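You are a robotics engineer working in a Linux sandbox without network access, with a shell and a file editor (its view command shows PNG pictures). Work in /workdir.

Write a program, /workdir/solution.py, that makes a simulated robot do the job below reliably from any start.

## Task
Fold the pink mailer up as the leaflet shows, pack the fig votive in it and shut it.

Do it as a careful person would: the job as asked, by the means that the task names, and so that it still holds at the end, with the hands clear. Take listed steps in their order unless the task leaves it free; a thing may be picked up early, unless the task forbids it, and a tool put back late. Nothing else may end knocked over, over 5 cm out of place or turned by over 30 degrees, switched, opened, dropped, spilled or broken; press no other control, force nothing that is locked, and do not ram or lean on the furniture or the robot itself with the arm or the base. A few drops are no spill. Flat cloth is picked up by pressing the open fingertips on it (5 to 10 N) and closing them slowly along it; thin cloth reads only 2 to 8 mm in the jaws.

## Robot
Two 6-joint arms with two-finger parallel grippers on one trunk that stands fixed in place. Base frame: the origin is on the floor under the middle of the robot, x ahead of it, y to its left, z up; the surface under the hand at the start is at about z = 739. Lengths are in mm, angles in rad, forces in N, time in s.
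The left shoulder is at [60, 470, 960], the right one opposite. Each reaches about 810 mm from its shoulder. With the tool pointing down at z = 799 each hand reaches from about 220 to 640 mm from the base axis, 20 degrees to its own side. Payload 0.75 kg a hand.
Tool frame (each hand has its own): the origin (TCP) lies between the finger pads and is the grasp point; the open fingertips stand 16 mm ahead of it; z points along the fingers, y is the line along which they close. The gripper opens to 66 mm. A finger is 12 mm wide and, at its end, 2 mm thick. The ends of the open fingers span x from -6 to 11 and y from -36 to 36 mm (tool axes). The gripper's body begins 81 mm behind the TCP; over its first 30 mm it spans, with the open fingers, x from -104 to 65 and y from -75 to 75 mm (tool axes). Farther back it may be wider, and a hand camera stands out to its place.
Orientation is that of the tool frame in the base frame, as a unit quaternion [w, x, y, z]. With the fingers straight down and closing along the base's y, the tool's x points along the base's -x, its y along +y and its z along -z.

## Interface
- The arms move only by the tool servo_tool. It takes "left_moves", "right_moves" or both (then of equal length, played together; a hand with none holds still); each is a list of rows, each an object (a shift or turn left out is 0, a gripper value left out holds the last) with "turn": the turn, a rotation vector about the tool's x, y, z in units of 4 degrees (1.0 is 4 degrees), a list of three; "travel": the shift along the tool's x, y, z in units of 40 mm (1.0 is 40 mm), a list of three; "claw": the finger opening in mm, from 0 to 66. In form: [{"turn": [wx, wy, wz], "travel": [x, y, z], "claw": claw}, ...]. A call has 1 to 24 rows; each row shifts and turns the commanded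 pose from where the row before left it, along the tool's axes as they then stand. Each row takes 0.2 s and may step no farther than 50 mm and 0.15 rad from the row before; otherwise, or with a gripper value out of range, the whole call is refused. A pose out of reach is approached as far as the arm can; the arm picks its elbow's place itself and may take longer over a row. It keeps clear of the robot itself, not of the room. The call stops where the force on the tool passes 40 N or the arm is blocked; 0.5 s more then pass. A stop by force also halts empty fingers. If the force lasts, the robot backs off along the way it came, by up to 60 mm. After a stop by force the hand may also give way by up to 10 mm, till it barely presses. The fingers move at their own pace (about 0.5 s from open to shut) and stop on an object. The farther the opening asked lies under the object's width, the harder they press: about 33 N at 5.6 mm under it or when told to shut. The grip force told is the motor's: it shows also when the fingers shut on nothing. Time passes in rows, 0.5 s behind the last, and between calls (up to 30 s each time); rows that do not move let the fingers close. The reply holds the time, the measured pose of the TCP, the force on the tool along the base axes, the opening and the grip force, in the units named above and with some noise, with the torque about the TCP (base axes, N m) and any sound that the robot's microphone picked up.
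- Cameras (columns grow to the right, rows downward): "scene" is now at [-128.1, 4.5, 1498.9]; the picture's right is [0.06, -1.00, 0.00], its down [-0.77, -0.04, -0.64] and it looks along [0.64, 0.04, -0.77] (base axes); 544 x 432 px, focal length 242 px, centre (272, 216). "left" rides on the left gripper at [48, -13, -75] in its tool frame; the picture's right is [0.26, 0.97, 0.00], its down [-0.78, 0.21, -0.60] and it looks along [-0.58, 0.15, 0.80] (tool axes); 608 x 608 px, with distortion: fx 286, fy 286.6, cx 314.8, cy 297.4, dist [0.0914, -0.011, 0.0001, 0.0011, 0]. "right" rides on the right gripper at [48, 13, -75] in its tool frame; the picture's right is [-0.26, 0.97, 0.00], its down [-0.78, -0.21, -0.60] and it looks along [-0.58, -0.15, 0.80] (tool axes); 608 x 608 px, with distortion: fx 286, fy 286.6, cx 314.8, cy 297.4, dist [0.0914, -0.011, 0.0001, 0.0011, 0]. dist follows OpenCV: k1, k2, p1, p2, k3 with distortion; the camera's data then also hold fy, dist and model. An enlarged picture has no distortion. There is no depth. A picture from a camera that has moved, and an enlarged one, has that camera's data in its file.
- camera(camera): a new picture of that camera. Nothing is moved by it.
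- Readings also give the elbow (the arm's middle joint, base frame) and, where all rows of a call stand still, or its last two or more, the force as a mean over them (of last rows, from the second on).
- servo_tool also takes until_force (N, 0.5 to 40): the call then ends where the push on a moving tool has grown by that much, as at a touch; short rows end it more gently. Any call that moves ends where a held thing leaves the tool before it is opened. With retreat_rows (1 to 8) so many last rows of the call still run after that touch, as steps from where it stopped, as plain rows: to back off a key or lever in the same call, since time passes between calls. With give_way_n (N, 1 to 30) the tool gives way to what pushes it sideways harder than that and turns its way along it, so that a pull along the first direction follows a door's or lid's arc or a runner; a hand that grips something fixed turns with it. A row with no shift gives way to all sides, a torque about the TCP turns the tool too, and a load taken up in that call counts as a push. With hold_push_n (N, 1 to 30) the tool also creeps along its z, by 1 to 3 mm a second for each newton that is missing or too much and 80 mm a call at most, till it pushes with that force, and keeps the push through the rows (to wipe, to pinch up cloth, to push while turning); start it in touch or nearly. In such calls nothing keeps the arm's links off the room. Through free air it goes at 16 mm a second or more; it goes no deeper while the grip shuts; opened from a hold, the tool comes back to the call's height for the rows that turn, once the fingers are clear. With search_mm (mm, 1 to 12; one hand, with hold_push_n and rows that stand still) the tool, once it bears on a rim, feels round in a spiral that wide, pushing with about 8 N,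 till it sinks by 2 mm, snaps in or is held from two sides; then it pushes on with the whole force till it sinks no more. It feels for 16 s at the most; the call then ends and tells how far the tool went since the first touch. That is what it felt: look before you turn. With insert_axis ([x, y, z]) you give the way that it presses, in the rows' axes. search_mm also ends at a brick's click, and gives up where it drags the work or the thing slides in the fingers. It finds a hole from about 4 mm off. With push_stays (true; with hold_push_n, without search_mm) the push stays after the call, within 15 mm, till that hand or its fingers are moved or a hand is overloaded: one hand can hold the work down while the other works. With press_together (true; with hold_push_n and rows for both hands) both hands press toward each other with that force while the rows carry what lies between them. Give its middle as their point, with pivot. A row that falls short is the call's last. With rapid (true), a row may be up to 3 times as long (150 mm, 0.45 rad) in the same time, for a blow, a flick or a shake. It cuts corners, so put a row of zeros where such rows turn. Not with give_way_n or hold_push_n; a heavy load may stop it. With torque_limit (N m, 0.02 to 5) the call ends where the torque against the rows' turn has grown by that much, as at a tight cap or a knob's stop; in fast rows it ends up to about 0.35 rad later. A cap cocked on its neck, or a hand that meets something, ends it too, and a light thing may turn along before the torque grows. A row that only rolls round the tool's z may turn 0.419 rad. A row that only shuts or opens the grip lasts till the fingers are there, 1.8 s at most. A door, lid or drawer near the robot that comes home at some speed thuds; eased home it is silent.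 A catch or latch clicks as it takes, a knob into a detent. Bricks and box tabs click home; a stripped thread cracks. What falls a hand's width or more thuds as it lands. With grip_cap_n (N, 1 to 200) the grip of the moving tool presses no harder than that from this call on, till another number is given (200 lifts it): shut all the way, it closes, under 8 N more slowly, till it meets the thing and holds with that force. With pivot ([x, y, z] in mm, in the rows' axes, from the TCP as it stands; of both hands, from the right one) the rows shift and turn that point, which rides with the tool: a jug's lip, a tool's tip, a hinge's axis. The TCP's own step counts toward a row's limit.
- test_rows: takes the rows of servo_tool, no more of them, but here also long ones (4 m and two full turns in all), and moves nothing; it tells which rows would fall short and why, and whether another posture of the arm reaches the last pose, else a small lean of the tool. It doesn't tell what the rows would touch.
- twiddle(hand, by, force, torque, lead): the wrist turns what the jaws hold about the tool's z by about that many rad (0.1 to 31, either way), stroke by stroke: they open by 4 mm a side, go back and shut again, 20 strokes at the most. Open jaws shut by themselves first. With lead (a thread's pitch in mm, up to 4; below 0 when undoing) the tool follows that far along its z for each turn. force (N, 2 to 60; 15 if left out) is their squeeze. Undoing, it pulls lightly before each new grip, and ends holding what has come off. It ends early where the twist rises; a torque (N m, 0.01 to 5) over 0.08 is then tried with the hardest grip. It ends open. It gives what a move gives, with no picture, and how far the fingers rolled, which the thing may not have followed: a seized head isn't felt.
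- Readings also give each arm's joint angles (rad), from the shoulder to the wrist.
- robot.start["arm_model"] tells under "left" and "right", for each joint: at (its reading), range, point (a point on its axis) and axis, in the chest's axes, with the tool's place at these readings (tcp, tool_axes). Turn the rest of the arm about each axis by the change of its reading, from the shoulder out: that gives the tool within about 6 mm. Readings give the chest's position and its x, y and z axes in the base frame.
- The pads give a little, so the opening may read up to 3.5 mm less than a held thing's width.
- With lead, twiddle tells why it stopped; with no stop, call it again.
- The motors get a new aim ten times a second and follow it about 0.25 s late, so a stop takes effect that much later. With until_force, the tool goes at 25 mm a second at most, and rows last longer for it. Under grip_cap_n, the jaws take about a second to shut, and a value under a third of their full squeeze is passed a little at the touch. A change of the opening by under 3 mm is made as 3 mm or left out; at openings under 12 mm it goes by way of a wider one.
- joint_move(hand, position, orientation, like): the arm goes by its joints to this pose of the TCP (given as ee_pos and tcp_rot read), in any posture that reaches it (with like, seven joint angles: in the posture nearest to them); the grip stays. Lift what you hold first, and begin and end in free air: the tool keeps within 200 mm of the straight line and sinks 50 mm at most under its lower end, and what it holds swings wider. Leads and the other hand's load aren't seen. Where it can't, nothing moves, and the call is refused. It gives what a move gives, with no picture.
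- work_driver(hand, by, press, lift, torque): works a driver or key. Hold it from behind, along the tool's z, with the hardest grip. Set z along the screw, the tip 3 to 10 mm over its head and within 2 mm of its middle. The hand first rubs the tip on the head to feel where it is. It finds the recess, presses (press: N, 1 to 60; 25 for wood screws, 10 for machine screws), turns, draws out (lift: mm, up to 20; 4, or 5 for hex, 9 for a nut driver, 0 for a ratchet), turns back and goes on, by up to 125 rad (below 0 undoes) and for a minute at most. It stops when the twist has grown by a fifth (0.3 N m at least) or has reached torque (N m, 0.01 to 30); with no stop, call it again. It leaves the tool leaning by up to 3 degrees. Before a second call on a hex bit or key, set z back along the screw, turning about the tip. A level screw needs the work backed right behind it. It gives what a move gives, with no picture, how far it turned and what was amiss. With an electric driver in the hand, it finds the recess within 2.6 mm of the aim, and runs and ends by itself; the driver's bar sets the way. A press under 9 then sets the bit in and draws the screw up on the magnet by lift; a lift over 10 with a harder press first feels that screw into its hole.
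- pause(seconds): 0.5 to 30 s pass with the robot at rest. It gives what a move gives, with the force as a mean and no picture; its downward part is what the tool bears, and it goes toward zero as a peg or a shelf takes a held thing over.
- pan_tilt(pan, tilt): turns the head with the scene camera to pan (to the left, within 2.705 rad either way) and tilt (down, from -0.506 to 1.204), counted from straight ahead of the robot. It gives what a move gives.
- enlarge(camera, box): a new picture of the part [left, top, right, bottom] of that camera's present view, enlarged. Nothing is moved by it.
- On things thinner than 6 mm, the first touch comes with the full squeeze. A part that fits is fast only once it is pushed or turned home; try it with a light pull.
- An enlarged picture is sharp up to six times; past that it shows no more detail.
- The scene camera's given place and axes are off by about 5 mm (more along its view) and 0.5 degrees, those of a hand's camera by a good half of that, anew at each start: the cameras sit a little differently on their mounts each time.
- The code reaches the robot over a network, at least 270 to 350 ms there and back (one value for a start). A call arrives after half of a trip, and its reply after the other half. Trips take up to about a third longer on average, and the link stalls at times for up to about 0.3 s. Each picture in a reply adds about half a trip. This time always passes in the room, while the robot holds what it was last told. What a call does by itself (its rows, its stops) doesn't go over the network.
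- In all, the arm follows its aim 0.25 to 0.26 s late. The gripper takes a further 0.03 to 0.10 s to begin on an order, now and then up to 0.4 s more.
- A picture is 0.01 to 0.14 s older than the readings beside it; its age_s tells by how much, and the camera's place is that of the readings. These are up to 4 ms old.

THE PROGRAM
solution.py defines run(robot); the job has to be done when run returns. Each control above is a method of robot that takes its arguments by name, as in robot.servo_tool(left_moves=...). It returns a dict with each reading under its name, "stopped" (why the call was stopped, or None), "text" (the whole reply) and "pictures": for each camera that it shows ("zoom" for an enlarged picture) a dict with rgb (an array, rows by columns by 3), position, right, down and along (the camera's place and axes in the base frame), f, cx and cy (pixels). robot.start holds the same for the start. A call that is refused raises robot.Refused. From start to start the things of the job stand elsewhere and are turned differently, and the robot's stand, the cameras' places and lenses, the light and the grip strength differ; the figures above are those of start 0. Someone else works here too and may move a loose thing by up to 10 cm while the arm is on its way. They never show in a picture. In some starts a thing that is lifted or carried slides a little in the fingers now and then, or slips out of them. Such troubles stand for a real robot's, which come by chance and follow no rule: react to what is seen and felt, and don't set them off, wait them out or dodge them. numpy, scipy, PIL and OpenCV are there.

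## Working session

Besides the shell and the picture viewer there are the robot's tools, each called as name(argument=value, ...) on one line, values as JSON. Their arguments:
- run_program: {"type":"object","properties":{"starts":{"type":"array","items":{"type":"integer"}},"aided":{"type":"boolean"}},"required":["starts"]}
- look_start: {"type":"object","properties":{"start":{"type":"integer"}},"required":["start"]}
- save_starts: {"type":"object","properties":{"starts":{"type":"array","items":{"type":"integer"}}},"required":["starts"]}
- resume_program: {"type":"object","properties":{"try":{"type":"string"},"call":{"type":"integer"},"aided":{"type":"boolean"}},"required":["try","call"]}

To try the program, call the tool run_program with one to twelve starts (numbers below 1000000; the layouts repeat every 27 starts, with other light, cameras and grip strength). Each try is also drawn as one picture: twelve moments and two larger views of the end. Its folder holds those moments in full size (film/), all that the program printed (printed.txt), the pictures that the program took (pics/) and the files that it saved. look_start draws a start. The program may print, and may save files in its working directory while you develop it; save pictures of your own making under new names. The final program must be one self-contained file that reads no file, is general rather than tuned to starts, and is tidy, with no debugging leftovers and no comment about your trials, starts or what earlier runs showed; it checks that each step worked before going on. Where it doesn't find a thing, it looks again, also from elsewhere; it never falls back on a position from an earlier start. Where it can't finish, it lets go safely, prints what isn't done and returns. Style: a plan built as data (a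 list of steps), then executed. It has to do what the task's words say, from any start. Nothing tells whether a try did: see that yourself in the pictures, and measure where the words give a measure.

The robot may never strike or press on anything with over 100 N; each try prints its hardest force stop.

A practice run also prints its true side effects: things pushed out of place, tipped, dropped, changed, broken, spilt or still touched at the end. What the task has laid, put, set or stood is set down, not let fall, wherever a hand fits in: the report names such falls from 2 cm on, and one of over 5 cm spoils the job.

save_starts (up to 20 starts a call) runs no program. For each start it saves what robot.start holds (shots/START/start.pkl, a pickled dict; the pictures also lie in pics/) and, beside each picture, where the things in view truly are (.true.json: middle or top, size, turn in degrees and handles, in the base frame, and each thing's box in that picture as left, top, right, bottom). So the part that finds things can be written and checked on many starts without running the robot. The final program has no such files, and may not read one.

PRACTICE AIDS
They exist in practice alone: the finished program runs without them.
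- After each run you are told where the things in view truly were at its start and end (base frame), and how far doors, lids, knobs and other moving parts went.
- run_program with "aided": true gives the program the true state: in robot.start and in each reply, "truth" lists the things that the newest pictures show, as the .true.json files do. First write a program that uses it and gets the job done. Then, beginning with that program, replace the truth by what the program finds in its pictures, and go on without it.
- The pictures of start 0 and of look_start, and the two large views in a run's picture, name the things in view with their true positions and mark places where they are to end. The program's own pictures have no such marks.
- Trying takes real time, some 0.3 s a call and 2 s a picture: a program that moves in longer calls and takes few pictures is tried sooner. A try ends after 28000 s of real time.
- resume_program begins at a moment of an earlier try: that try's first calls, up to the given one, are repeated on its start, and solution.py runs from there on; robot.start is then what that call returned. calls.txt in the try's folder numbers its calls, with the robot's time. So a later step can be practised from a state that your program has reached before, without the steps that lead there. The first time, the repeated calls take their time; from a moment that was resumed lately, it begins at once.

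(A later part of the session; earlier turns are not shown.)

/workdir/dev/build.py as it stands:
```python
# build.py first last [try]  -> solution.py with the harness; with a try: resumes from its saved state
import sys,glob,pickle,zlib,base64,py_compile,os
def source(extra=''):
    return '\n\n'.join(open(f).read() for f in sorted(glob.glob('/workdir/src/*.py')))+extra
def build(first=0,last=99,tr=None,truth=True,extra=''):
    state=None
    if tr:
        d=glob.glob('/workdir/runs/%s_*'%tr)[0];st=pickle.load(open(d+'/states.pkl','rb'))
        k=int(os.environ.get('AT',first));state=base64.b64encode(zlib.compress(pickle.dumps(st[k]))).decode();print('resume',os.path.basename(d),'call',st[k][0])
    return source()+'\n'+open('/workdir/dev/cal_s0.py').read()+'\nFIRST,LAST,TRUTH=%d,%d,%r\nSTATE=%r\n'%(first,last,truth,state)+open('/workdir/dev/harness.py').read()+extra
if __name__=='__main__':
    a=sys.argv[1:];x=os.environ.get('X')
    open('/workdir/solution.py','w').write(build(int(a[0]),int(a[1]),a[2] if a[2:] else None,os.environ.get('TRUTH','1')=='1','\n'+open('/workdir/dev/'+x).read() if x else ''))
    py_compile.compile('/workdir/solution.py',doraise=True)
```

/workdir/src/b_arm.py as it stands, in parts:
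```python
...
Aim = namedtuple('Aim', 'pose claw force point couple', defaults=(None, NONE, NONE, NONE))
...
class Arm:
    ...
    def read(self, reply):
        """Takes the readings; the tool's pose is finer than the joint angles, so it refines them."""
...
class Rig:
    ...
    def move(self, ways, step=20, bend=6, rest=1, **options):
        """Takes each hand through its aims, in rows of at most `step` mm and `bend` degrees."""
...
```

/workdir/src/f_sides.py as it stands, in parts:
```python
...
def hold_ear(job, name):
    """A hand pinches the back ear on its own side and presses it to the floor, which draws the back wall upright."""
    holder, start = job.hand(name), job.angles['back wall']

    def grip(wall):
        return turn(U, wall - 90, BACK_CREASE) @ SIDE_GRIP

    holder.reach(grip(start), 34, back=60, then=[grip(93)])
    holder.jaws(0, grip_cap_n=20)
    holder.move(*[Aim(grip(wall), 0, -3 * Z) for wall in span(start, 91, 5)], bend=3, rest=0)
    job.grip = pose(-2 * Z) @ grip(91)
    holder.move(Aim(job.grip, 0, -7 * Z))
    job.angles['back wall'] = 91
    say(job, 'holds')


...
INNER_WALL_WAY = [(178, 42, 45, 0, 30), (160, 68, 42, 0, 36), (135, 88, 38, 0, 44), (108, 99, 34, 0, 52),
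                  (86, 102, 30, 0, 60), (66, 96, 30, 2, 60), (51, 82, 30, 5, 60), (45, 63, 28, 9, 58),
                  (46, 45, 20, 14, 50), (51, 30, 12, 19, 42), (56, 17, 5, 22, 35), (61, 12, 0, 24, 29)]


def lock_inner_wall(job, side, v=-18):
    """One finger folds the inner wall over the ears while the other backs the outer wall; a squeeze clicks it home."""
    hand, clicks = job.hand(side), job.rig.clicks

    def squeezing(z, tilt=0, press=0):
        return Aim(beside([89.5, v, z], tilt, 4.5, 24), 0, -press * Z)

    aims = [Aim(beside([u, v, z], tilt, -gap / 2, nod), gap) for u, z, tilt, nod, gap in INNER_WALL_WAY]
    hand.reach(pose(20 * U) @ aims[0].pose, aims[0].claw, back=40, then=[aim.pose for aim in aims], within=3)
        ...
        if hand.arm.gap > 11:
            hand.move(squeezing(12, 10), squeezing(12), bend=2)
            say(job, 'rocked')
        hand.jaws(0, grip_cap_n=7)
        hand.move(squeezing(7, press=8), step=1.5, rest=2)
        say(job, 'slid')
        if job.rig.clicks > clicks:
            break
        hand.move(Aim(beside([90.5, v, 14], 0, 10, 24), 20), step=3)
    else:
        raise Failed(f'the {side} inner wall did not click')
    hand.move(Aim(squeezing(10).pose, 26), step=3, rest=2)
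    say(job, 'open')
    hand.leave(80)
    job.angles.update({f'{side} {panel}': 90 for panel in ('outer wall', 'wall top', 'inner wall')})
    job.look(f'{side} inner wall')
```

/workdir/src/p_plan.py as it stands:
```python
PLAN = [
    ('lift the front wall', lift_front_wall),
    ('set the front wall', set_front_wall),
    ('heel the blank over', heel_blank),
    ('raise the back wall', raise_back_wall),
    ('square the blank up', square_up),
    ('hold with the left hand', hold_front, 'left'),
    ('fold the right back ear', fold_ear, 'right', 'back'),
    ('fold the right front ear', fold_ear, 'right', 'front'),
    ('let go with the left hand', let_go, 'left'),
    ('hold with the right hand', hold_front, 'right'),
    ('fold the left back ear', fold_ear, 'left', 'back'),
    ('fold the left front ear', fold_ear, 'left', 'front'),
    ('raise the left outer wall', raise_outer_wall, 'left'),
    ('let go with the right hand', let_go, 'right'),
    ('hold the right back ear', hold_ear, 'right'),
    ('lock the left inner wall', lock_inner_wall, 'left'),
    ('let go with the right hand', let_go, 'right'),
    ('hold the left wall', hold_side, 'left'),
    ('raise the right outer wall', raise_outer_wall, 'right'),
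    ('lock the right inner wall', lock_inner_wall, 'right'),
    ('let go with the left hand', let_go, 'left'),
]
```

```bash
cd /workdir; cat dev/sheet.py; ls runs/046_start0 runs/046_start0/pics | head -40; cat runs/042_start0/printed.txt | cut -c1-220 | head -60
```

```text
import cv2,numpy as np,glob,sys
d=sorted(glob.glob('/workdir/runs/*_start*'))[-1] if len(sys.argv)<2 or sys.argv[1]=='-' else glob.glob('/workdir/runs/%s_*'%sys.argv[1])[0]
f=[x for x in sorted(glob.glob(d+'/pics/*.png')) if '/000_' not in x]
if len(sys.argv)>2: f=eval('f[%s]'%sys.argv[2]) if ':' in sys.argv[2] else [f[int(i)] for i in sys.argv[2].split(',')]
n=len(f);cols=min(n,3 if n<=6 else 4);w=min(608,1600//cols);h=int(w*.8);ims=[]
for x in f:
    im=cv2.imread(x);s=min(w/im.shape[1],h/im.shape[0]);im=cv2.resize(im,None,fx=s,fy=s,interpolation=cv2.INTER_AREA)
    t=np.zeros((h,w,3),np.uint8);t[:im.shape[0],:im.shape[1]]=im[:h,:w];cv2.putText(t,x.split('/')[-1][:-4],(3,16),0,.55,(0,255,0),2);ims.append(t)
while len(ims)%cols: ims.append(ims[0]*0)
cv2.imwrite('/workdir/pics/a.png',np.vstack([np.hstack(ims[i:i+cols]) for i in range(0,len(ims),cols)]))
runs/046_start0:
calls.txt
film
film.png
log.pkl
pics
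printed.txt
solution.py
states.pkl

runs/046_start0/pics:
243_zoom.json
243_zoom.png
== 12 raise the left outer wall (call 180, t=430)
heeled box 0,0,9 0/6 f=87 b=69 Lfe=91 Lbe=92 Llidw=-2 Li=1 Rfe=90 Rbe=80 Ro=6 |l -136,-30,94 e-2,-1,1 r0,0,0 F3,5,-4 g0 |r 47,-57,37 e-1,0,1 r0,0,0 F-8,4,-4 g2 
under box 1,1,11 0/6 |l -174,-25,34 e1,0,-1 r0,0,0 F0,-3,4 g66 |r 48,-57,38 e0,1,2 r0,0,0 F-7,4,-4 g2 
level box 2,-1,0 1/0 Lo=15 Lt=7 Li=6 Ro=1 |l -169,-23,62 e0,2,2 r0,0,0 F1,4,-8 g66 |r 46,-58,32 e1,-1,1 r0,0,0 F10,-4,10 g2 
  lift box 2,-1,0 1/0 Lo=21 |l -164,-24,75 e0,1,2 r0,0,0 F-1,0,-6 g66 |r 46,-58,32 e1,-1,1 r0,0,0 F9,-2,9 g2 
  lift box 2,-1,0 1/0 Lo=35 |l -146,-25,95 e0,0,1 r0,0,0 F-1,1,-7 g66 |r 46,-58,32 e1,-1,1 r0,0,0 F8,-2,9 g2 
  lift box 2,-1,0 1/0 Lo=49 |l -123,-25,110 e-1,0,0 r0,0,0 F-1,2,-5 g66 |r 46,-58,32 e1,-1,1 r0,0,0 F8,-2,10 g2 
  lift box 2,-1,0 1/0 Lo=65 |l -95,-26,117 e-1,-1,-2 r0,0,0 F-5,-5,2 g66 |r 46,-58,32 e1,-1,0 r0,0,0 F7,-2,11 g2 
  lift box 1,-1,0 1/0 Lo=82 |l -65,-25,118 e0,0,-2 r0,0,0 F-4,-3,1 g66 |r 46,-58,32 e1,0,0 r0,0,0 F8,-2,11 g2 
up box 1,-1,0 1/0 |l -65,-25,118 e0,0,-2 r0,0,0 F-4,-3,1 g66 |r 46,-58,32 e1,0,0 r0,0,0 F8,-2,11 g2 
look box 1,-1,0 1/0 f=88 b=69 Lfe=91 Lbe=92 Llidw=-2 Lo=40 Lt=1 Li=1 Rfe=90 Rbe=80 
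== 13 let go with the right hand (call 197, t=458)
look box 0,0,0 0/0 f=85 b=69 lid=-26 Lfe=91 Lbe=92 Llidw=-2 Lo=40 Lt=1 Li=1 Rfe=82 
== 14 hold the right back ear (call 201, t=465)
there box 0,0,0 0/0 |l -202,-20,89 e0,0,4 r0,0,0 F1,3,-4 g66 |r 84,37,41 e-1,0,2 r0,0,0 F3,-1,-4 g34 
holds box -3,3,1 -2/1 b=91 Rbe=87 |l -202,-20,89 e0,0,5 r0,0,0 F0,2,-2 g66 |r 82,24,33 e-2,0,4 r0,1,0 F-8,4,2 g2 
== 15 lock the left inner wall (call 212, t=484)
  push box -3,3,1 -2/1 |l -189,-12,31 e0,0,0 r0,0,0 F-1,-4,3 g30 |r 84,23,33 e-1,-1,4 r0,1,0 F-4,2,0 g2 
  push box -3,3,2 -2/1 Lo=51 |l -174,-12,57 e0,0,1 r0,0,0 F-1,0,-6 g36 |r 84,23,33 e-1,-1,4 r0,1,0 F-5,3,1 g2 
  push box -3,3,2 -2/1 Lo=64 Lt=3 |l -153,-12,75 e-1,0,1 r0,0,0 F-2,1,-5 g44 |r 84,23,33 e-1,-1,4 r0,1,0 F-4,2,2 g2 
  push box -3,3,3 -2/2 Lo=78 Li=3 |l -130,-12,85 e-1,0,0 r0,0,0 F-1,0,-4 g52 |r 84,23,33 e-1,-1,4 r0,1,0 F-2,1,1 g2 
  push box -3,3,3 -3/2 Lo=90 Lt=6 Li=4 |l -113,-13,85 e-2,-1,-2 r0,0,0 F-5,-5,3 g60 |r 84,23,33 e0,-1,4 r0,1,0 F-2,2,0 g2 
  push box 2,-5,3 2/2 Lt=23 Li=12 Rbe=92 |l -93,-11,80 e-2,1,-1 r0,0,0 F-6,-3,3 g59 |r 85,23,33 e0,-1,4 r0,1,0 F-1,1,2 g2 
  push box 5,-6,0 3/0 Lt=50 Rbe=94 |l -78,-11,67 e-2,1,0 r0,0,0 F-7,-4,4 g60 |r 85,23,33 e0,-1,4 r0,0,0 F-2,2,0 g2 
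  push box 5,-6,0 3/0 Lt=78 |l -71,-10,51 e-1,2,2 r0,0,1 F-6,-4,5 g60 |r 86,23,33 e1,-1,4 r0,0,0 F-2,1,0 g2 
  push box 5,-6,0 3/0 Lt=94 Li=16 |l -68,-10,42 e1,2,5 r0,-1,0 F-4,-4,4 g50 |r 86,23,33 e1,-1,4 r0,0,0 F-2,1,0 g2 
  push box 5,-6,0 3/0 Lfe=90 Lt=98 Li=38 |l -70,-11,33 e3,1,4 r1,-1,0 F-5,-4,5 g40 |r 86,23,33 e1,-1,4 r0,0,0 F-2,2,1 g2 
  push box 4,-6,0 3/0 f=86 Li=56 Rbe=92 |l -75,-11,28 e3,1,3 r0,-1,0 F-4,-4,4 g28 |r 85,22,33 e0,-2,4 r0,0,0 F-2,1,0 g2 
near box 2,-6,1 2/1 Lbe=90 Lo=89 Li=63 Rbe=91 |l -77,-11,29 e8,1,5 r1,-2,1 F-1,-3,4 g20 |r 85,21,33 e0,-3,4 r0,0,0 F-2,1,0 g2 
squeezed box 2,-6,1 2/1 Lt=96 Li=65 |l -77,-11,29 e8,1,5 r1,-2,1 F-1,-2,5 g20 |r 84,21,33 e0,-3,4 r0,0,0 F-2,0,0 g2 
open box 2,-6,0 2/0 Lt=92 Li=61 |l -77,-10,30 e8,2,6 r1,-2,1 F3,1,0 g31 |r 85,21,33 e0,-3,4 r0,0,0 F-1,0,0 g2 
look box 1,-6,1 1/0 b=91 Lfe=88 Lbe=89 Llidw=-1 Lo=51 Lt=56 Li=36 Rfe=82 Rbe=90 
```

View /workdir/runs/046_start0/film.png

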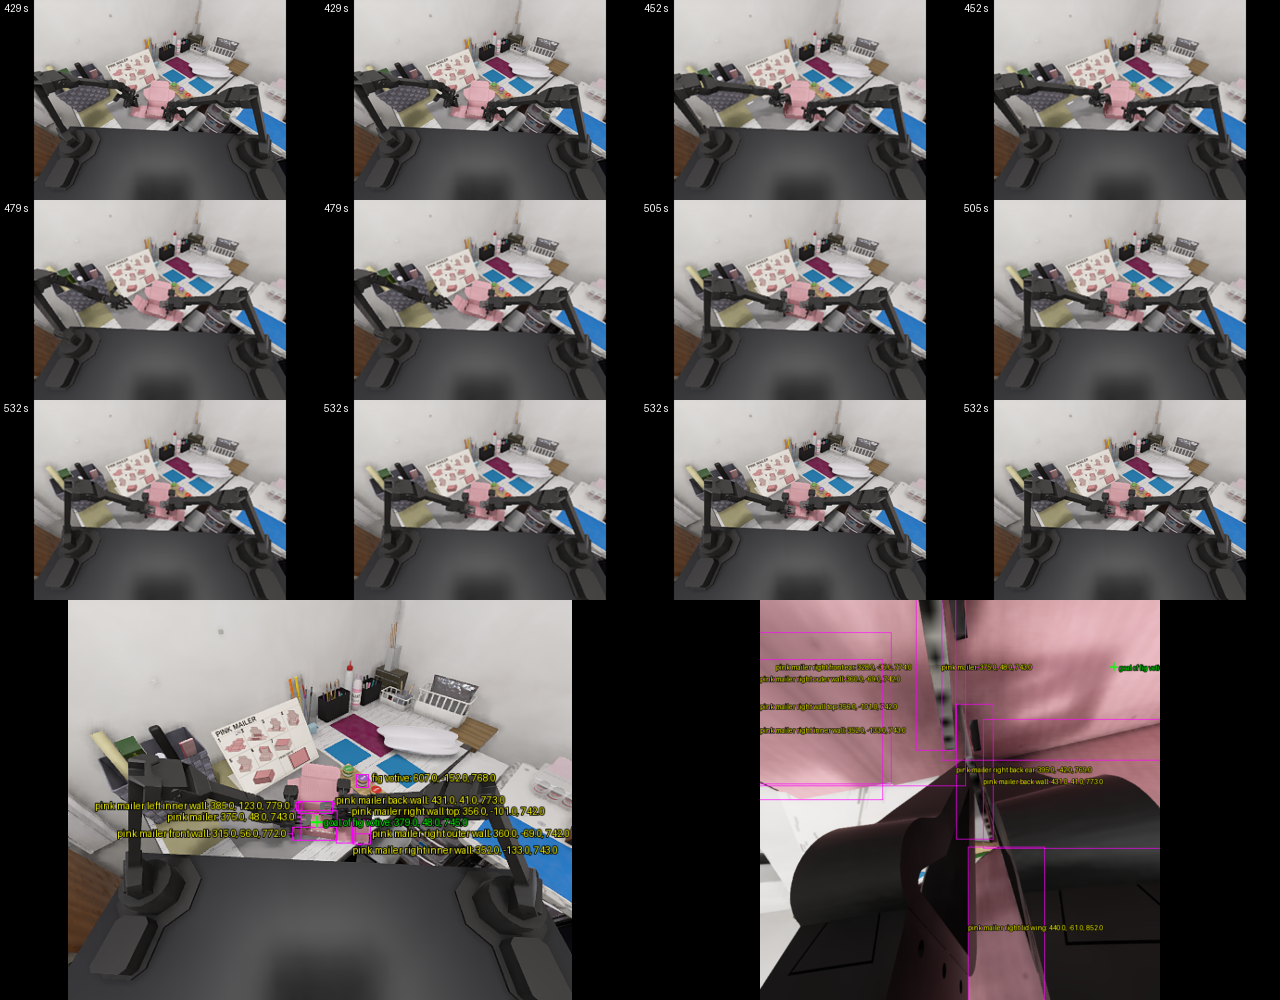

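```bash
cd /workdir; python - <<'E'
import re
p='src/p_plan.py';s=open(p).read()
s=s.replace("""    ('hold the right back ear', hold_ear, 'right'),
""","""    ('hold with the left hand', hold_front, 'left'),
    ('hold the right back ear', hold_ear, 'right'),
    ('let go with the left hand', let_go, 'left'),
""")
open(p,'w').write(s)
p='src/f_sides.py';s=open(p).read()
s=s.replace("""    holder.move(Aim(job.grip, 0, -7 * Z))
    job.angles['back wall'] = 91
""","""    holder.move(Aim(job.grip, 0, -7 * Z), rest=3, grip_cap_n=200)
    job.angles['back wall'] = 91
""")
open(p,'w').write(s)
E
cat dev/dry2.py; python dev/dry2.py 14 22 0 | cut -c1-200 | head -30; python dev/build.py 14 22 042
```

```text
# kinematic dry run with clearance checks: dry2.py first last starts...
import sys,pickle,os,json
from build import build
a=sys.argv[1:];x=os.environ.get('X')
exec(build(0,int(a[1]),None,True,'\n'+open('/workdir/dev/'+x).read() if x else ''));DRY=True
exec(open('/workdir/dev/col.py').read())
W0=None
class Dry:
    class Refused(Exception): pass
    def __init__(s,n):
        s.start=pickle.load(open(f'/workdir/shots/{n}/start.pkl','rb'));s.K={h:Linkage(s.start,h) for h in SIGN}
        s.start['truth']=[t for c in('scene','left','right') for t in json.load(open(f'/workdir/shots/{n}/pics/000_{c}.true.json'))['things']]
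        s.W=true_state(s.start['truth'])[0]
        s.q={h:np.array(s.start[h+'_joint angles'])[JOINTS] for h in s.K};s.T={h:tool_pose(s.start,h) for h in s.K};s.g={h:66 for h in s.K};s.t=0;s.n=0;s.step='';s.bad={};s.job=None;s.k=0
    def rep(s):
        r={'heard':'click','stopped':None,'text':'','pictures':{},'t':s.t};s.n+=1
        for h in s.K:
            T=s.K[h].forward(s.q[h]);x,y,z,w=Rotation.from_matrix(T[:3,:3]).as_quat()
            r.update({h+'_ee_pos':T[:3,3].tolist(),h+'_tcp_rot':[w,x,y,z],h+'_joint angles':np.insert(s.q[h],2,0).tolist(),h+'_wrist_force':[0,0,0],h+'_finger_gap':max(s.g[h],2),h+'_grasp_force':0})
        return r
    def note(s,k,d):
        b=s.bad.setdefault(s.step,{});b[k]=min(b.get(k,1e9),d)
    def servo_tool(s,**k):
        n=max(len(k.get(h+'_moves',[])) for h in s.K)
        for i in range(n):
            for h in s.K:
                if h+'_moves' not in k: continue
                row=k[h+'_moves'][i];s.T[h]=s.T[h]@pose(np.array(row['travel'])*40,spun(np.array(row['turn'])*np.radians(4)));s.g[h]=row['claw']
                q,e=s.K[h].inverse(s.T[h],s.q[h])
                if abs(q-s.q[h]).max()>0.4: s.note(h[0]+' jump',-abs(q-s.q[h]).max()*100)
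                if abs(q[4])<0.2: s.note(h[0]+' singular',abs(q[4])*100)
                if e>2: s.note(h[0]+' unreachable',-e)
                m=np.minimum(q-s.K[h].range[:,0],s.K[h].range[:,1]-q)
                if m.min()<.08: s.note(h[0]+' limit%d'%m.argmin(),m.min()*100)
                s.q[h]=q
                g=trunk_gap(s.T[h],h)
                if g<8: s.note(h[0]+' cmd trunk',g)
            S=np.outer([-130,-165,-200],Z);g=norm(moved(s.T['left'],S)[:,None]-moved(s.T['right'],S),axis=2).min()
            if g<160: s.note('wrists',g)
            s.t+=.2
        return s.rep()
    def joint_move(s,hand,position,orientation,like):
        q0,q1=s.q[hand],np.array(like)[JOINTS];arm=s.job.rig.arms[hand] if s.job else None
        if os.environ.get('Q') and s.step and names.index(s.step)>=int(a[0]): print(s.step,hand,q0.round(1),q1.round(1))
        for p in span(0,1,.05):
            q=q0+(q1-q0)*p
            if arm and s.step:
                w=arm.wanted;arm.wanted=q;check(arm);arm.wanted=w
                g=trunk_gap(s.K[hand].forward(q),hand)
                if g<8: s.note(hand[0]+' swing trunk',g)
        s.q[hand]=q1;s.T[hand]=s.K[hand].forward(q1);s.t+=3;return s.rep()
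    def pause(s,seconds): s.t+=seconds;return s.rep()
    def __getattr__(s,n): return lambda **k:s.rep()
def scenery(W):
    pts=[(u,283+z*.35,z) for u in range(-200,121,15) for z in range(0,215,15)]
    out={'leaflet':np.array(pts,float),'votives':np.array([(u,v,z) for u in range(250,341,15) for v in range(-100,171,15) for z in (9,44)],float)}
    return {k:moved(W,v) for k,v in out.items()}
_order=Arm.order
def order(arm,aim,q=None):
    out=_order(arm,aim,q);D.k+=1
    if D.k%2==0: check(arm)
    return out
def check(arm):
    d=D;job=d.job
    if job is not None and d.step and names.index(d.step)>=int(a[0]):
        H={h:(b.tip(b.wanted),max(b.aim.claw,3)) for h,b in job.rig.arms.items()}
        key=np.r_[H['left'][0][:3].ravel(),H['right'][0][:3].ravel()]
        if abs(key-getattr(order,'key',0)).max()>.03:
            order.key=key
            for k,v in clear(H,job.box,job.angles):
                if 'fing' not in k or k[0]=='L' or os.environ.get('FING'): d.note(k,v)
            for n,p in scenery(d.W).items():
                for k,v in hand_parts(arm.hand,H[arm.hand][1]).items():
                    g=sd(moved(H[arm.hand][0],v),p)
                    if g<12: d.note('%s %s/%s'%(arm.hand[0],k,n),g)
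Arm.order=order
_init=Arm.__init__
def init(s,*k): _init(s,*k);s.lag[:]=0;s.lag_doubt[:]=0
Arm.__init__=init;Arm.learn=lambda s,b:None
PLAN=[('%d %s'%(i,p[0]),*p[1:]) for i,p in enumerate(PLAN)];names=[p[0] for p in PLAN]
for n in a[2:] or [0,1,2,5,7,8]:
    D=Dry(int(n));dev_run(D);print('start',n,D.W[:2,3],D.n,'calls',round(D.t),'s')
    for st,b in D.bad.items():
        if st and names.index(st)>=int(a[0]): print('   ',st+':','; '.join('%s %d'%kv for kv in b.items()))
start 0 [392.  53.] 194 calls 394 s
    14 hold with the left hand: l dummy/left inner wall 3
    15 hold the right back ear: l dummy/left inner wall 3
    17 lock the left inner wall: l rail/left inner wall 4
    21 lock the right inner wall: r rail/right inner wall 4
resume 042_start0 call 201
```

```bash
cd /workdir; python - <<'E'
p='src/p_plan.py';s=open(p).read()
s=s.replace("""    ('hold with the left hand', hold_front, 'left'),
    ('hold the right back ear'""","""    ('hold with the left hand', hold_front, 'left', 16),
    ('hold the right back ear'""")
open(p,'w').write(s)
E
python dev/dry2.py 14 22 0 | cut -c1-200 | head -30; python dev/build.py 14 22 042
```

```text
start 0 [392.  53.] 194 calls 394 s
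    17 lock the left inner wall: l rail/left inner wall 4
    21 lock the right inner wall: r rail/right inner wall 4
resume 042_start0 call 201
```

resume_program(try="042_start0", call=201, aided=true)

```text
start 0: the program ran to its end; ended at 542 s after 39 calls; force stops 0; side effects: vt mailer right back ear is still touched; vt mailer left side is still touched; vt mailer left inner is still touched; picture: runs/047_start0/film.png
truly, at the start (base frame, mm): pink mailer middle [392.0, 53.0, 742.0], turned -45.0 degrees; fig votive middle [608.0, -151.0, 768.0], turned 139.0 degrees; pink mailer inside top [395.0, 56.0, 744.0], turned -45.0 degrees; pink mailer left back ear middle [375.0, 191.0, 743.0], turned to -0.0 degrees (shut 90.0, open 0.0); pink mailer left lid wing middle [444.0, 244.0, 743.0], turned to 0.0 degrees (shut 90.0, open 0.0); pink mailer left outer wall middle [309.0, 137.0, 742.0], turned to -0.0 degrees (shut 90.0, open 0.0); pink mailer left wall top middle [286.0, 160.0, 742.0], turned to -0.0 degrees (shut 90.0, open 0.0); pink mailer back wall middle [453.0, 114.0, 743.0], turned to 0.2 degrees (shut 90.0, open 0.0); pink mailer left inner wall middle [263.0, 183.0, 742.0], turned to -0.0 degrees (shut 90.0, open 0.0); grey silicone mat middle [482.0, 125.0, 741.0], turned -135.0 degrees; pink mailer lid middle [513.0, 174.0, 743.0], turned to 0.1 degrees (shut 90.0, open 0.0); pink mailer right front ear middle [410.0, -84.0, 742.0], turned to 0.0 degrees (shut 90.0, open 0.0); pink mailer front wall middle [332.0, -7.0, 742.0], turned to 0.0 degrees (shut 90.0, open 0.0); pink mailer left front ear middle [255.0, 71.0, 742.0], turned to 0.0 degrees (shut 90.0, open 0.0); pink mailer tuck flap middle [570.0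, 231.0, 744.0], turned to -0.0 degrees (shut 90.0, open 0.0); pink mailer right outer wall middle [476.0, -30.0, 742.0], turned to -0.0 degrees (shut 90.0, open 0.0)
truly, at the end (base frame, mm): pink mailer middle [363.0, 45.0, 745.0], turned -92.0 degrees; fig votive middle [607.0, -151.0, 768.0], turned 139.0 degrees; pink mailer inside top [367.0, 44.0, 746.0], turned -92.0 degrees; pink mailer right back ear middle [392.0, -42.0, 770.0], turned to 90.7 degrees (shut 90.0, open 0.0); pink mailer left outer wall middle [366.0, 132.0, 777.0], turned to 89.9 degrees (shut 90.0, open 0.0); pink mailer left inner wall middle [366.0, 121.0, 781.0], turned to 113.8 degrees (shut 90.0, open 0.0); pink mailer left front ear middle [330.0, 130.0, 779.0], turned to 89.6 degrees (shut 90.0, open 0.0); pink mailer left wall top middle [366.0, 128.0, 808.0], turned to 56.3 degrees (shut 90.0, open 0.0); pink mailer left back ear middle [397.0, 128.0, 775.0], turned to 89.9 degrees (shut 90.0, open 0.0); pink mailer right outer wall middle [360.0, -73.0, 742.0], turned to 1.8 degrees (shut 90.0, open 0.0); pink mailer right front ear middle [325.0, -44.0, 773.0], turned to 81.8 degrees (shut 90.0, open 0.0); pink mailer right wall top middle [359.0, -106.0, 742.0], turned to 0.2 degrees (shut 90.0, open 0.0); pink mailer back wall middle [419.0, 42.0, 774.0], turned to 91.5 degrees (shut 90.0, open 0.0); pink mailer front wall middle [303.0, 46.0, 773.0], turned to 81.5 degrees (shut 90.0, open 0.0); pink mailer right lid wing middle [439.0, -60.0, 851.0], turned to 0.2 degrees (shut 90.0, open 0.0); pink mailer right inner wall middle [358.0, -138.0, 742.0], turned to -0.0 degrees (shut 90.0, open 0.0)
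truly, parts that move: pink mailer left back ear turns from 90 (shut) to 0 (open) degrees: -0 at the start, -0 to 92.2 on the way, 89.9 at the end; pink mailer left lid wing turns from 90 (shut) to 0 (open) degrees: 0 at the start, -1.5 to 0 on the way, -1.5 at the end; pink mailer left outer wall turns from 90 (shut) to 0 (open) degrees: -0 at the start, -0 to 90.5 on the way, 89.9 at the end; pink mailer left wall top turns from 90 (shut) to 0 (open) degrees: -0 at the start, -0 to 64.9 on the way, 56.3 at the end; pink mailer back wall turns from 90 (shut) to 0 (open) degrees: 0.2 at the start, 0.2 to 92.4 on the way, 91.5 at the end; pink mailer left inner wall turns from 90 (shut) to 0 (open) degrees: -0 at the start, -0 to 121.1 on the way, 113.8 at the end; pink mailer lid turns from 90 (shut) to 0 (open) degrees: 0.1 at the start, -26.5 to 0.1 on the way, -26.3 at the end; pink mailer right front ear turns from 90 (shut) to 0 (open) degrees: 0 at the start, 0 to 81.8 on the way, 81.8 at the end
== 14 hold with the left hand (call 201, t=466)
holds box 5,0,0 0/0 f=87 b=70 lid=-26 Lfe=91 Lbe=92 Llidw=-2 Lo=40 Lt=1 Li=1 Rfe=82 Rbe=79 |l -44,-58,31 e1,-1,0 r0,0,0 F-1,-2,6 g2 
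== 15 hold the right back ear (call 207, t=477)
holds box 5,0,0 0/0 b=92 Rbe=90 |l -45,-58,31 e0,0,-1 r0,0,0 F-2,-2,10 g2 |r 89,24,24 e4,1,-2 r0,-1,1 F-3,3,9 g2 
== 16 let go with the left hand (call 214, t=491)
look box 5,-1,3 0/2 f=85 b=92 lid=-26 Lfe=86 Lbe=92 Rfe=82 Rbe=90 Ro=2 
== 17 lock the left inner wall (call 218, t=497)
over box 0,-1,0 0/0 f=83 Lfe=91 Lo=90 Lt=65 Li=94 |l -75,-17,14 e1,1,2 r0,0,0 F-7,-3,5 g29 |r 84,24,24 e4,0,-2 r0,-1,1 F-2,3,12 g2 
squeezed box 1,0,1 0/1 Lfe=90 Lbe=90 Li=116 |l -84,-16,14 e1,2,2 r0,0,0 F9,5,-4 g8 |r 84,25,24 e4,0,-3 r0,-1,0 F-1,1,12 g2 
slid box 1,-1,0 0/0 |l -84,-17,12 e1,1,5 r0,-1,0 F0,-3,18 g8 |r 84,25,24 e4,0,-2 r0,-1,1 F-1,2,12 g2 
squeezed box 1,-1,1 1/1 f=82 Lt=60 Li=120 |l -83,-18,14 e2,0,2 r0,0,0 F7,4,-1 g8 |r 85,25,24 e5,0,-3 r0,-1,0 F-1,2,13 g2 
slid box 1,-1,0 1/0 |l -83,-18,11 e2,0,4 r0,-1,1 F0,0,16 g9 |r 84,25,24 e5,0,-2 r0,-1,1 F0,1,13 g2 
squeezed box 2,-1,1 1/1 Lt=58 |l -83,-18,13 e2,0,1 r0,0,0 F9,4,0 g8 |r 85,25,24 e5,0,-3 r0,-1,0 F1,2,12 g2 
slid box 1,-1,0 1/0 Lt=60 |l -83,-19,11 e2,-1,4 r0,-1,0 F-1,-1,14 g9 |r 84,24,24 e4,0,-3 r0,-1,1 F-1,1,11 g2 
squeezed box 1,-2,2 1/1 Lt=58 |l -83,-18,14 e2,0,2 r0,-1,0 F9,4,0 g8 |r 84,24,24 e4,0,-3 r0,-1,0 F-1,1,11 g2 
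slid box 0,-2,0 1/0 Lt=60 |l -84,-18,9 e1,0,2 r0,-1,0 F0,-1,13 g9 |r 84,24,24 e4,0,-2 r0,-1,1 F-2,1,11 g2 
FAILED the left inner wall did not click []
```

```bash
cd /workdir; for r in 043 044 045; do echo "--- $r"; cut -c1-190 runs/${r}_start0/printed.txt | tail -22; done; tail -25 runs/045_start0/solution.py | cut -c1-170
```

```text
--- 043
== 15 over (call 212, t=484)
over box 3,-4,0 2/0 f=86 b=91 Lfe=90 Lbe=92 Llidw=-2 Lo=90 Lt=99 Li=34 Rfe=82 Rbe=91 |l -70,-11,33 e3,1,4 r0,-1,0 F-4,-3,4 g40 |r 85,23,33 e0,-1,4 r0,1,0 F-3,2,0 g2 
== 16 sq (call 218, t=498)
low box 3,-4,0 2/0 Li=60 |l -72,-11,15 e3,1,4 r0,-1,0 F-5,-3,6 g29 |r 85,23,33 e0,-1,4 r0,1,0 F-3,2,0 g2 
shut box 3,-4,0 2/0 |l -72,-11,15 e3,1,4 r0,-1,0 F-8,-5,7 g28 |r 85,23,32 e0,-1,4 r0,0,0 F-2,2,1 g2 
tilt 2 box 3,-4,0 2/0 Lbe=90 Lo=89 Lt=97 Li=64 |l -74,-11,15 e1,1,3 r0,0,0 F5,4,-2 g25 |r 85,23,33 e0,-1,4 r0,0,0 F-2,2,0 g2 
tilt 7 box 3,-4,0 2/0 Lt=94 Li=67 |l -74,-11,17 e2,1,3 r0,-1,0 F3,2,-3 g24 |r 85,23,33 e0,-1,4 r0,0,0 F-1,1,0 g2 
tilt 12 box 3,-4,0 1/0 Lt=87 Li=78 |l -76,-11,17 e1,1,3 r0,0,0 F6,4,-4 g21 |r 85,23,33 e0,-1,4 r0,0,0 F-2,1,1 g2 
hard box 3,-4,0 1/0 Lt=82 Li=85 |l -77,-11,18 e1,1,3 r0,-1,0 F2,1,-3 g19 |r 85,23,33 e0,-1,4 r0,0,0 F-2,2,1 g2 
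tilt 0 box 3,-4,0 1/0 Lo=90 Lt=77 Li=91 |l -76,-11,17 e3,1,5 r0,-1,1 F-7,-6,10 g18 |r 86,23,33 e1,-1,4 r0,0,0 F0,1,2 g2 
open box 3,-3,0 1/0 Lo=89 Lt=80 Li=84 |l -77,-11,14 e3,1,2 r0,0,0 F-2,-1,4 g30 |r 86,23,33 e1,-1,4 r0,0,0 F-1,1,1 g2 
--- 044
== 16 sq (call 218, t=498)
low box 3,-4,0 2/0 f=86 b=91 Lfe=90 Lbe=92 Lo=90 Lt=98 Li=60 Rfe=82 Rbe=91 |l -72,-11,16 e3,1,6 r0,-1,1 F-7,-5,9 g28 |r 85,23,33 e0,-1,4 r0,0,0 F-3,3,0 g2 
shut box 6,-2,0 1/0 Lbe=90 Lt=69 Li=111 Rbe=93 |l -78,-8,15 e-3,4,5 r0,0,1 F-12,-4,14 g9 |r 88,24,33 e3,0,4 r0,0,-1 F-1,0,4 g2 
tilt box 1,-4,2 0/1 Lt=58 Li=118 Rbe=91 |l -83,-8,16 e2,4,4 r1,0,-1 F12,9,-4 g12 |r 83,20,37 e-2,-4,8 r0,1,0 F-2,-2,7 g2 
back box 0,-4,2 1/2 f=85 b=89 Lo=89 Lt=74 Li=98 |l -81,-12,11 e0,0,0 r0,0,1 F-7,-5,3 g18 |r 84,21,36 e-1,-3,7 r0,1,0 F-1,0,2 g2 
shut box 4,-3,2 1/1 Lt=69 Li=111 Rbe=92 |l -81,-11,11 e0,1,0 r0,0,1 F-9,-5,3 g9 |r 86,23,36 e1,-1,7 r0,1,0 F1,1,0 g2 
tilt box -1,-6,2 0/1 Lt=60 Li=118 Rbe=90 |l -84,-12,10 e0,0,-2 r0,1,-1 F10,8,-7 g12 |r 82,19,38 e-3,-5,9 r0,1,0 F-1,-2,8 g2 
back box 0,-4,3 1/2 b=88 Lt=73 Li=100 |l -81,-13,11 e0,-1,0 r0,0,1 F-7,-4,2 g17 |r 84,21,37 e-1,-3,8 r0,1,0 F0,-1,2 g2 
shut box 3,-4,3 1/2 Lt=68 Li=112 Rbe=92 |l -82,-13,11 e-1,-1,0 r0,0,1 F-8,-4,2 g8 |r 85,23,37 e0,-1,8 r0,1,0 F2,1,3 g2 
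tilt box -1,-6,3 1/1 Lt=61 Li=117 Rbe=89 |l -84,-14,9 e1,-2,-3 r0,1,-1 F12,8,-6 g12 |r 82,21,39 e-3,-3,10 r0,1,1 F0,-2,8 g3 
back box 0,-4,3 0/2 Lt=73 Li=100 |l -81,-13,10 e-1,-1,0 r0,0,1 F-7,-4,2 g17 |r 84,22,37 e-1,-2,9 r0,1,0 F2,0,1 g2 
shut box 3,-4,2 1/2 Lt=69 Li=111 Rbe=92 |l -82,-13,9 e-1,-1,-1 r0,0,1 F-5,-2,3 g9 |r 85,23,37 e0,-1,8 r0,1,0 F3,1,2 g2 
tilt box -2,-6,2 0/1 Lt=61 Li=116 Rbe=88 |l -85,-14,8 e-1,-2,-4 r0,1,-1 F11,7,-8 g12 |r 82,21,40 e-3,-3,11 r0,1,1 F-2,-1,8 g3 
back box 0,-4,4 0/2 b=86 Lt=73 Li=100 Rbe=90 |l -81,-13,10 e-1,-1,0 r0,0,0 F-6,-4,2 g17 |r 84,23,38 e-1,-1,9 r0,1,0 F3,1,1 g2 
shut box 3,-4,3 1/2 Lt=69 Li=112 Rbe=92 |l -82,-13,10 e-1,-1,-1 r0,0,1 F-5,-2,3 g8 |r 86,24,38 e1,0,9 r0,1,0 F3,0,2 g2 
tilt box -2,-7,2 0/1 Lt=62 Li=116 Rbe=88 |l -85,-15,7 e0,-3,-5 r0,1,-1 F12,7,-8 g12 |r 81,21,40 e-4,-3,11 r0,1,1 F-1,-2,8 g3 
back box 0,-4,3 0/2 b=84 Lt=69 Li=103 Rbe=90 |l -81,-13,10 e0,-1,-1 r0,0,0 F-5,-3,3 g17 |r 84,23,39 e-1,-1,10 r0,1,0 F2,0,2 g2 
open box 0,-4,2 0/2 Li=95 |l -80,-13,10 e1,-1,-1 r0,0,0 F0,-1,2 g30 |r 84,23,39 e-1,-1,10 r0,1,0 F1,0,3 g2 
look box 4,-12,3 4/2 f=84 b=84 Lfe=87 Lbe=88 Llidw=-1 Lo=52 Lt=51 Li=65 Rfe=82 Rbe=94 
--- 045
== 16 sq (call 218, t=498)
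low box 3,-4,0 2/0 f=86 b=91 Lfe=90 Llidw=-2 Lo=90 Lt=98 Li=60 Rfe=82 Rbe=91 |l -73,-11,16 e2,1,6 r0,-1,1 F-6,-5,9 g27 |r 85,23,33 e0,-1,4 r0,1,0 F-3,3,1 g2 
shut box 4,-3,0 2/0 Lt=69 Li=111 |l -81,-10,18 e3,2,7 r0,-1,0 F2,3,-1 g8 |r 86,23,33 e1,-1,4 r0,0,0 F-1,1,2 g2 
cap 12 box 4,-3,0 1/0 |l -81,-10,18 e3,2,7 r1,-1,0 F5,3,1 g9 |r 86,23,33 e1,-1,4 r0,0,0 F-1,1,1 g2 
14.8
cap 6 box 4,-3,0 1/0 |l -81,-10,18 e3,2,7 r1,-1,0 F2,1,-3 g9 |r 86,23,33 e1,-1,4 r0,0,0 F-1,1,0 g2 
7.2
cap 3 box 4,-3,0 1/0 |l -81,-10,18 e3,2,7 r1,-1,0 F3,2,-2 g9 |r 86,23,33 e1,-1,4 r0,0,0 F-1,2,-1 g2 
4.3
   [225 heard: click, click]
down box 3,-3,0 1/0 lid=-26 Lt=81 Li=99 |l -81,-11,10 e3,1,4 r0,-1,0 F3,1,13 g10 |r 86,23,33 e1,-1,4 r0,0,0 F-1,0,2 g2 
down box 3,-3,0 1/0 f=88 |l -81,-12,7 e3,0,3 r0,-1,0 F3,1,11 g9 |r 86,23,33 e1,-1,4 r0,0,0 F-1,1,0 g2 
down box 3,-3,0 1/0 |l -81,-12,4 e3,0,4 r0,-1,0 F3,1,13 g9 |r 86,23,33 e1,-1,4 r0,0,0 F0,1,1 g2 
hard box 3,-3,0 1/0 |l -81,-12,4 e3,0,3 r0,-1,0 F0,-1,14 g8 |r 86,23,33 e1,-1,4 r0,0,0 F-1,1,-1 g2 
FAILED a hand fell short of its aim ['sq:921', 'jaws:440']
        if not DRY: pickle.dump(rec.log, open('log.pkl', 'wb')); pickle.dump(states, open('states.pkl', 'wb'))


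run = dev_run
DRY = False
if TRUTH: Job.look = true_look

def over(job,side='left',v=-12):
    hand=job.hand(side)
    aims=[Aim(beside([u,v,z],tilt,-gap/2),gap) for u,z,tilt,gap in INNER_WALL_WAY]
    hand.reach(pose(20*U)@aims[0].pose,aims[0].claw,back=40,then=[aim.pose for aim in aims],within=3)
    hand.move(*aims[:-1],step=8,bend=4);say(job,'over')
def sq(job,side='left',v=-12):
    hand=job.hand(side);r=job.rig.robot
    hand.move(Aim(beside([89,v,14],4,17),34),Aim(beside([89,v,11],-2,14),28),step=3);say(job,'low')
    hand.move(Aim(beside([89,v,11],-2,5),0),step=3,rest=4,grip_cap_n=200);say(job,'shut')
    for c in (12,6,3):
        hand.jaws(0,rows=4,grip_cap_n=c);say(job,'cap %d'%c);print(hand.arm.grip)
    hand.jaws(0,rows=4,grip_cap_n=8)
    for z in (7,4,1):
        hand.move(Aim(beside([89,v,z],-2,5),0,-8*Z),step=1.5);say(job,'down')
    r.camera(camera='left')
    hand.jaws(0,rows=4,grip_cap_n=200);say(job,'hard')
    hand.jaws(30);say(job,'open');r.camera(camera='left');hand.leave(70);job.look()
PLAN[15:]=[('over',over),('sq',sq)]
```

```bash
cd /workdir; cat dev/col.py; FING=1 python dev/dry2.py 17 17 0 | cut -c1-400 | head
```

```text
# clearance checks between hands, card, table and trunk
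from scipy.spatial import ConvexHull
def _box(x,y,z): return np.array([(a,b,c) for a in x for b in y for c in z],float)
def hand_parts(hand,gap):
    P={};m=-SIGN[hand]
    for s in (-1,1):
        t=75;a=_box([-1.1,8.5],[gap/2,gap/2+2],[16]);b=_box([-1.1-.342*t,8.5+.226*t],[gap/2+.09*t,gap/2+2+.36*t],[16-t])
        P['fing%+d'%s]=np.vstack([a,b,_box([-20,20],[gap/2+5,gap/2+35],[-81]),_box([-20,20],[gap/2+35],[-58])])*[1,s,1]
    P['rail']=_box([-20,20],[-75,75],[-81,-100]);P['body']=_box([-30,30],[-35,35],[-95,-200])
    P['cam']=np.vstack([_box([35],[-36,10],[-86]),_box([65],[-36,10],[-64]),_box([50],[-36,10],[-108]),_box([80],[-36,10],[-86])])*[1,m,1]
    P['dummy']=np.vstack([_box([-63,-111],[-22,22],[-96,-134]),_box([-20],[-22,22],[-96,-134])])
    return {k:v-TIP[:3,3] for k,v in P.items()}
def surf(Vx,step=7):
    H=ConvexHull(Vx);out=[]
    for s in H.simplices:
        a,b,c=Vx[s];n=int(max(norm(a-b),norm(a-c),norm(b-c))/step)+1
        out+=[a+(b-a)*i/n+(c-a)*j/n for i in range(n+1) for j in range(n+1-i)]
    return np.unique(np.round(out,1),axis=0)
_pp={}
def panel_pts(n):
    if n not in _pp:
        o=PANELS[n].outline;_pp[n]=surf(np.vstack([o+[0,0,1.5],o-[0,0,1.5]]),5)
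    return _pp[n]
def sd(Vx,pts):
    E=ConvexHull(Vx).equations;return (pts@E[:,:3].T+E[:,3]).max(1).min()
BALLS=np.array([[0,35,10,66],[0,-35,10,66],[6,39,-41,83],[6,-39,-41,83],[9,-34,-93,103],[-28,64,-38,54],[-28,-64,-38,54],[3,37,-15,74],[3,-37,-15,74],[4,-17,-111,62.]])
def trunk_gap(T,h):
    W=moved(T,BALLS[:,:3]*[1,-SIGN[h],1]);return (np.hypot(np.maximum(W[:,0]-121,0),np.maximum(W[:,2]-801,0))-BALLS[:,3]).min()
def clear(hands,B,angles,lim=8,z0=741):
    """hands: {hand:(tip pose in base,gap)}"""
    out=[];PL=folded(angles);H={h:{k:moved(T,v) for k,v in hand_parts(h,g).items()} for h,(T,g) in hands.items()}
    for h in H:
        g=trunk_gap(hands[h][0]@inv(TIP),h)
        if g<lim: out.append((h[0]+' trunk',g))
        for k,v in H[h].items():
            if k[0]!='f' and v[:,2].min()-z0<lim: out.append((h[0]+' %s/table'%k,v[:,2].min()-z0))
            for n in PANELS:
                p=moved(B@PL[n],panel_pts(n))
                if norm(p.mean(0)-v.mean(0))>200: continue
                d=sd(v,p)
                if d<(lim if k[0]!='f' else -2.5): out.append((h[0]+' %s/%s'%(k,n),d))
    if len(H)==2:
        for k,v in H['left'].items():
            p=None
            for j,w in H['right'].items():
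                if norm(v.mean(0)-w.mean(0))>190: continue
                p=surf(v,10) if p is None else p;d=sd(w,p)
                if d<lim+7: out.append(('L%s/R%s'%(k,j),d))
    return out
start 0 [392.  53.] 161 calls 344 s
    17 lock the left inner wall: l fing-1/left inner wall -3; l fing+1/left inner wall -4; l rail/left inner wall 4; l fing-1/front wall -5
```

```bash
cd /workdir; python - <<'E'
p='src/f_sides.py';s=open(p).read()
s=s.replace("""(86, 102, 30, 0, 60), (66, 96, 30, 2, 60), (51, 82, 30, 5, 60), (45, 63, 28, 9, 58),
                  (46, 45, 20, 14, 50), (51, 30, 12, 19, 42), (56, 17, 5, 22, 35), (61, 12, 0, 24, 29)]""",
"""(86, 102, 30, 0, 60), (66, 96, 30, 0, 60), (51, 82, 30, 2, 60), (45, 63, 28, 5, 58),
                  (46, 45, 20, 8, 50), (51, 30, 12, 11, 42), (56, 17, 5, 13, 35), (61, 12, 0, 14, 29)]""")
s=s.replace("def lock_inner_wall(job, side, v=-18):","def lock_inner_wall(job, side, v=-8):")
s=s.replace("tilt, 4.5, 24)","tilt, 4.5, 14)").replace("0, 10, 24), 20)","0, 10, 14), 20)")
open(p,'w').write(s)
E
FING=1 python dev/dry2.py 17 22 0 | cut -c1-400 | head;python dev/build.py 17 22 047
```

```text
start 0 [392.  53.] 194 calls 394 s
    17 lock the left inner wall: l dummy/leaflet 6; l fing-1/left inner wall -3; l fing+1/left inner wall -4; l rail/left inner wall 5
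    20 raise the right outer wall: l fing-1/left wall top -7; l fing-1/left inner wall -7; l fing-1/left back ear -4; l fing-1/left outer wall -2; l fing+1/left outer wall -2
    21 lock the right inner wall: l fing-1/left inner wall -3; l fing+1/left outer wall -2; r fing+1/right inner wall -3; r fing-1/right inner wall -4; r rail/right inner wall 5
resume 047_start0 call 218
```

resume_program(try="047_start0", call=218, aided=true)

```text
start 0: the program ran to its end; ended at 542 s after 22 calls; force stops 0; side effects: vt mailer right back ear is still touched; vt mailer left inner is still touched; picture: runs/048_start0/film.png
truly, at the start (base frame, mm): pink mailer middle [392.0, 53.0, 742.0], turned -45.0 degrees; fig votive middle [608.0, -151.0, 768.0], turned 139.0 degrees; pink mailer inside top [395.0, 56.0, 744.0], turned -45.0 degrees; pink mailer left back ear middle [375.0, 191.0, 743.0], turned to -0.0 degrees (shut 90.0, open 0.0); pink mailer left lid wing middle [444.0, 244.0, 743.0], turned to 0.0 degrees (shut 90.0, open 0.0); pink mailer left outer wall middle [309.0, 137.0, 742.0], turned to -0.0 degrees (shut 90.0, open 0.0); pink mailer left wall top middle [286.0, 160.0, 742.0], turned to -0.0 degrees (shut 90.0, open 0.0); pink mailer back wall middle [453.0, 114.0, 743.0], turned to 0.2 degrees (shut 90.0, open 0.0); pink mailer left inner wall middle [263.0, 183.0, 742.0], turned to -0.0 degrees (shut 90.0, open 0.0); grey silicone mat middle [482.0, 125.0, 741.0], turned -135.0 degrees; pink mailer lid middle [513.0, 174.0, 743.0], turned to 0.1 degrees (shut 90.0, open 0.0); pink mailer right front ear middle [410.0, -84.0, 742.0], turned to 0.0 degrees (shut 90.0, open 0.0); pink mailer front wall middle [332.0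, -7.0, 742.0], turned to 0.0 degrees (shut 90.0, open 0.0); pink mailer left front ear middle [255.0, 71.0, 742.0], turned to 0.0 degrees (shut 90.0, open 0.0); pink mailer tuck flap middle [570.0, 231.0, 744.0], turned to -0.0 degrees (shut 90.0, open 0.0); pink mailer right outer wall middle [476.0, -30.0, 742.0], turned to -0.0 degrees (shut 90.0, open 0.0)
truly, at the end (base frame, mm): pink mailer middle [366.0, 44.0, 744.0], turned -93.0 degrees; fig votive middle [607.0, -151.0, 768.0], turned 139.0 degrees; pink mailer inside top [370.0, 43.0, 745.0], turned -93.0 degrees; pink mailer left outer wall middle [370.0, 131.0, 775.0], turned to 89.9 degrees (shut 90.0, open 0.0); pink mailer left inner wall middle [369.0, 120.0, 780.0], turned to 113.4 degrees (shut 90.0, open 0.0); pink mailer right back ear middle [393.0, -43.0, 770.0], turned to 90.5 degrees (shut 90.0, open 0.0); pink mailer left front ear middle [335.0, 129.0, 776.0], turned to 90.0 degrees (shut 90.0, open 0.0); pink mailer left wall top middle [369.0, 128.0, 807.0], turned to 56.7 degrees (shut 90.0, open 0.0); pink mailer left back ear middle [400.0, 126.0, 773.0], turned to 90.0 degrees (shut 90.0, open 0.0); pink mailer right outer wall middle [360.0, -74.0, 742.0], turned to 1.4 degrees (shut 90.0, open 0.0); pink mailer right front ear middle [327.0, -44.0, 772.0], turned to 81.8 degrees (shut 90.0, open 0.0); pink mailer right wall top middle [359.0, -107.0, 742.0], turned to 0.2 degrees (shut 90.0, open 0.0); pink mailer back wall middle [421.0, 40.0, 773.0], turned to 91.5 degrees (shut 90.0, open 0.0); pink mailer right lid wing middle [439.0, -61.0, 851.0], turned to 0.2 degrees (shut 90.0, open 0.0); pink mailer front wall middle [306.0, 46.0, 773.0], turned to 84.6 degrees (shut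 90.0, open 0.0); pink mailer right inner wall middle [357.0, -139.0, 742.0], turned to -0.0 degrees (shut 90.0, open 0.0)
truly, parts that move: pink mailer left back ear turns from 90 (shut) to 0 (open) degrees: -0 at the start, -0 to 92.2 on the way, 90 at the end; pink mailer left lid wing turns from 90 (shut) to 0 (open) degrees: 0 at the start, -1.5 to 0 on the way, -1.5 at the end; pink mailer left outer wall turns from 90 (shut) to 0 (open) degrees: -0 at the start, -0 to 90.5 on the way, 89.9 at the end; pink mailer left wall top turns from 90 (shut) to 0 (open) degrees: -0 at the start, -0 to 64.4 on the way, 56.7 at the end; pink mailer back wall turns from 90 (shut) to 0 (open) degrees: 0.2 at the start, 0.2 to 92.4 on the way, 91.5 at the end; pink mailer left inner wall turns from 90 (shut) to 0 (open) degrees: -0 at the start, -0 to 121.1 on the way, 113.4 at the end; pink mailer lid turns from 90 (shut) to 0 (open) degrees: 0.1 at the start, -26.5 to 0.1 on the way, -26.3 at the end; pink mailer right front ear turns from 90 (shut) to 0 (open) degrees: 0 at the start, 0 to 81.8 on the way, 81.8 at the end
== 17 lock the left inner wall (call 218, t=498)
over box 0,0,0 0/0 f=84 b=92 Lfe=91 Lbe=92 Lo=90 Lt=64 Li=96 Rfe=82 Rbe=90 |l -75,-6,14 e0,2,2 r0,0,0 F-7,-3,4 g28 |r 84,24,24 e4,0,-3 r0,-1,1 F-2,2,13 g2 
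squeezed box 1,-1,1 0/0 Lfe=90 Lbe=90 Li=116 |l -84,-6,14 e1,2,2 r0,-1,0 F8,5,-2 g9 |r 84,25,24 e4,0,-3 r0,-1,0 F-1,1,13 g2 
slid box 0,-1,0 1/0 |l -84,-6,12 e1,2,5 r0,-1,0 F1,2,14 g9 |r 84,24,24 e4,0,-2 r0,-1,1 F-1,3,11 g2 
squeezed box 1,-1,1 1/1 Lt=60 Li=120 Ro=2 |l -83,-8,14 e2,0,2 r0,0,0 F8,5,0 g8 |r 85,25,24 e5,1,-2 r0,-1,0 F0,1,12 g2 
slid box 1,-1,0 1/0 |l -83,-8,11 e2,0,4 r0,0,0 F3,-1,22 g8 |r 85,25,24 e5,1,-2 r0,-1,1 F1,1,11 g2 
squeezed box 2,0,1 0/0 Lt=58 Li=121 |l -83,-8,13 e2,0,1 r0,0,0 F9,5,1 g8 |r 85,25,24 e5,1,-3 r0,-1,0 F1,1,12 g2 
slid box 2,0,0 0/0 |l -83,-8,12 e2,0,5 r0,-1,0 F0,-4,17 g8 |r 85,25,24 e5,1,-3 r0,-1,1 F1,1,12 g2 
squeezed box 2,0,1 0/0 |l -83,-7,14 e2,1,2 r0,-1,0 F10,5,0 g8 |r 85,25,24 e6,1,-3 r0,-1,0 F1,2,11 g2 
slid box 2,0,0 0/0 Lt=61 Li=119 |l -83,-8,11 e2,0,4 r0,-1,0 F1,-1,15 g9 |r 85,25,24 e5,1,-3 r0,-1,0 F1,2,12 g2 
FAILED the left inner wall did not click []
```

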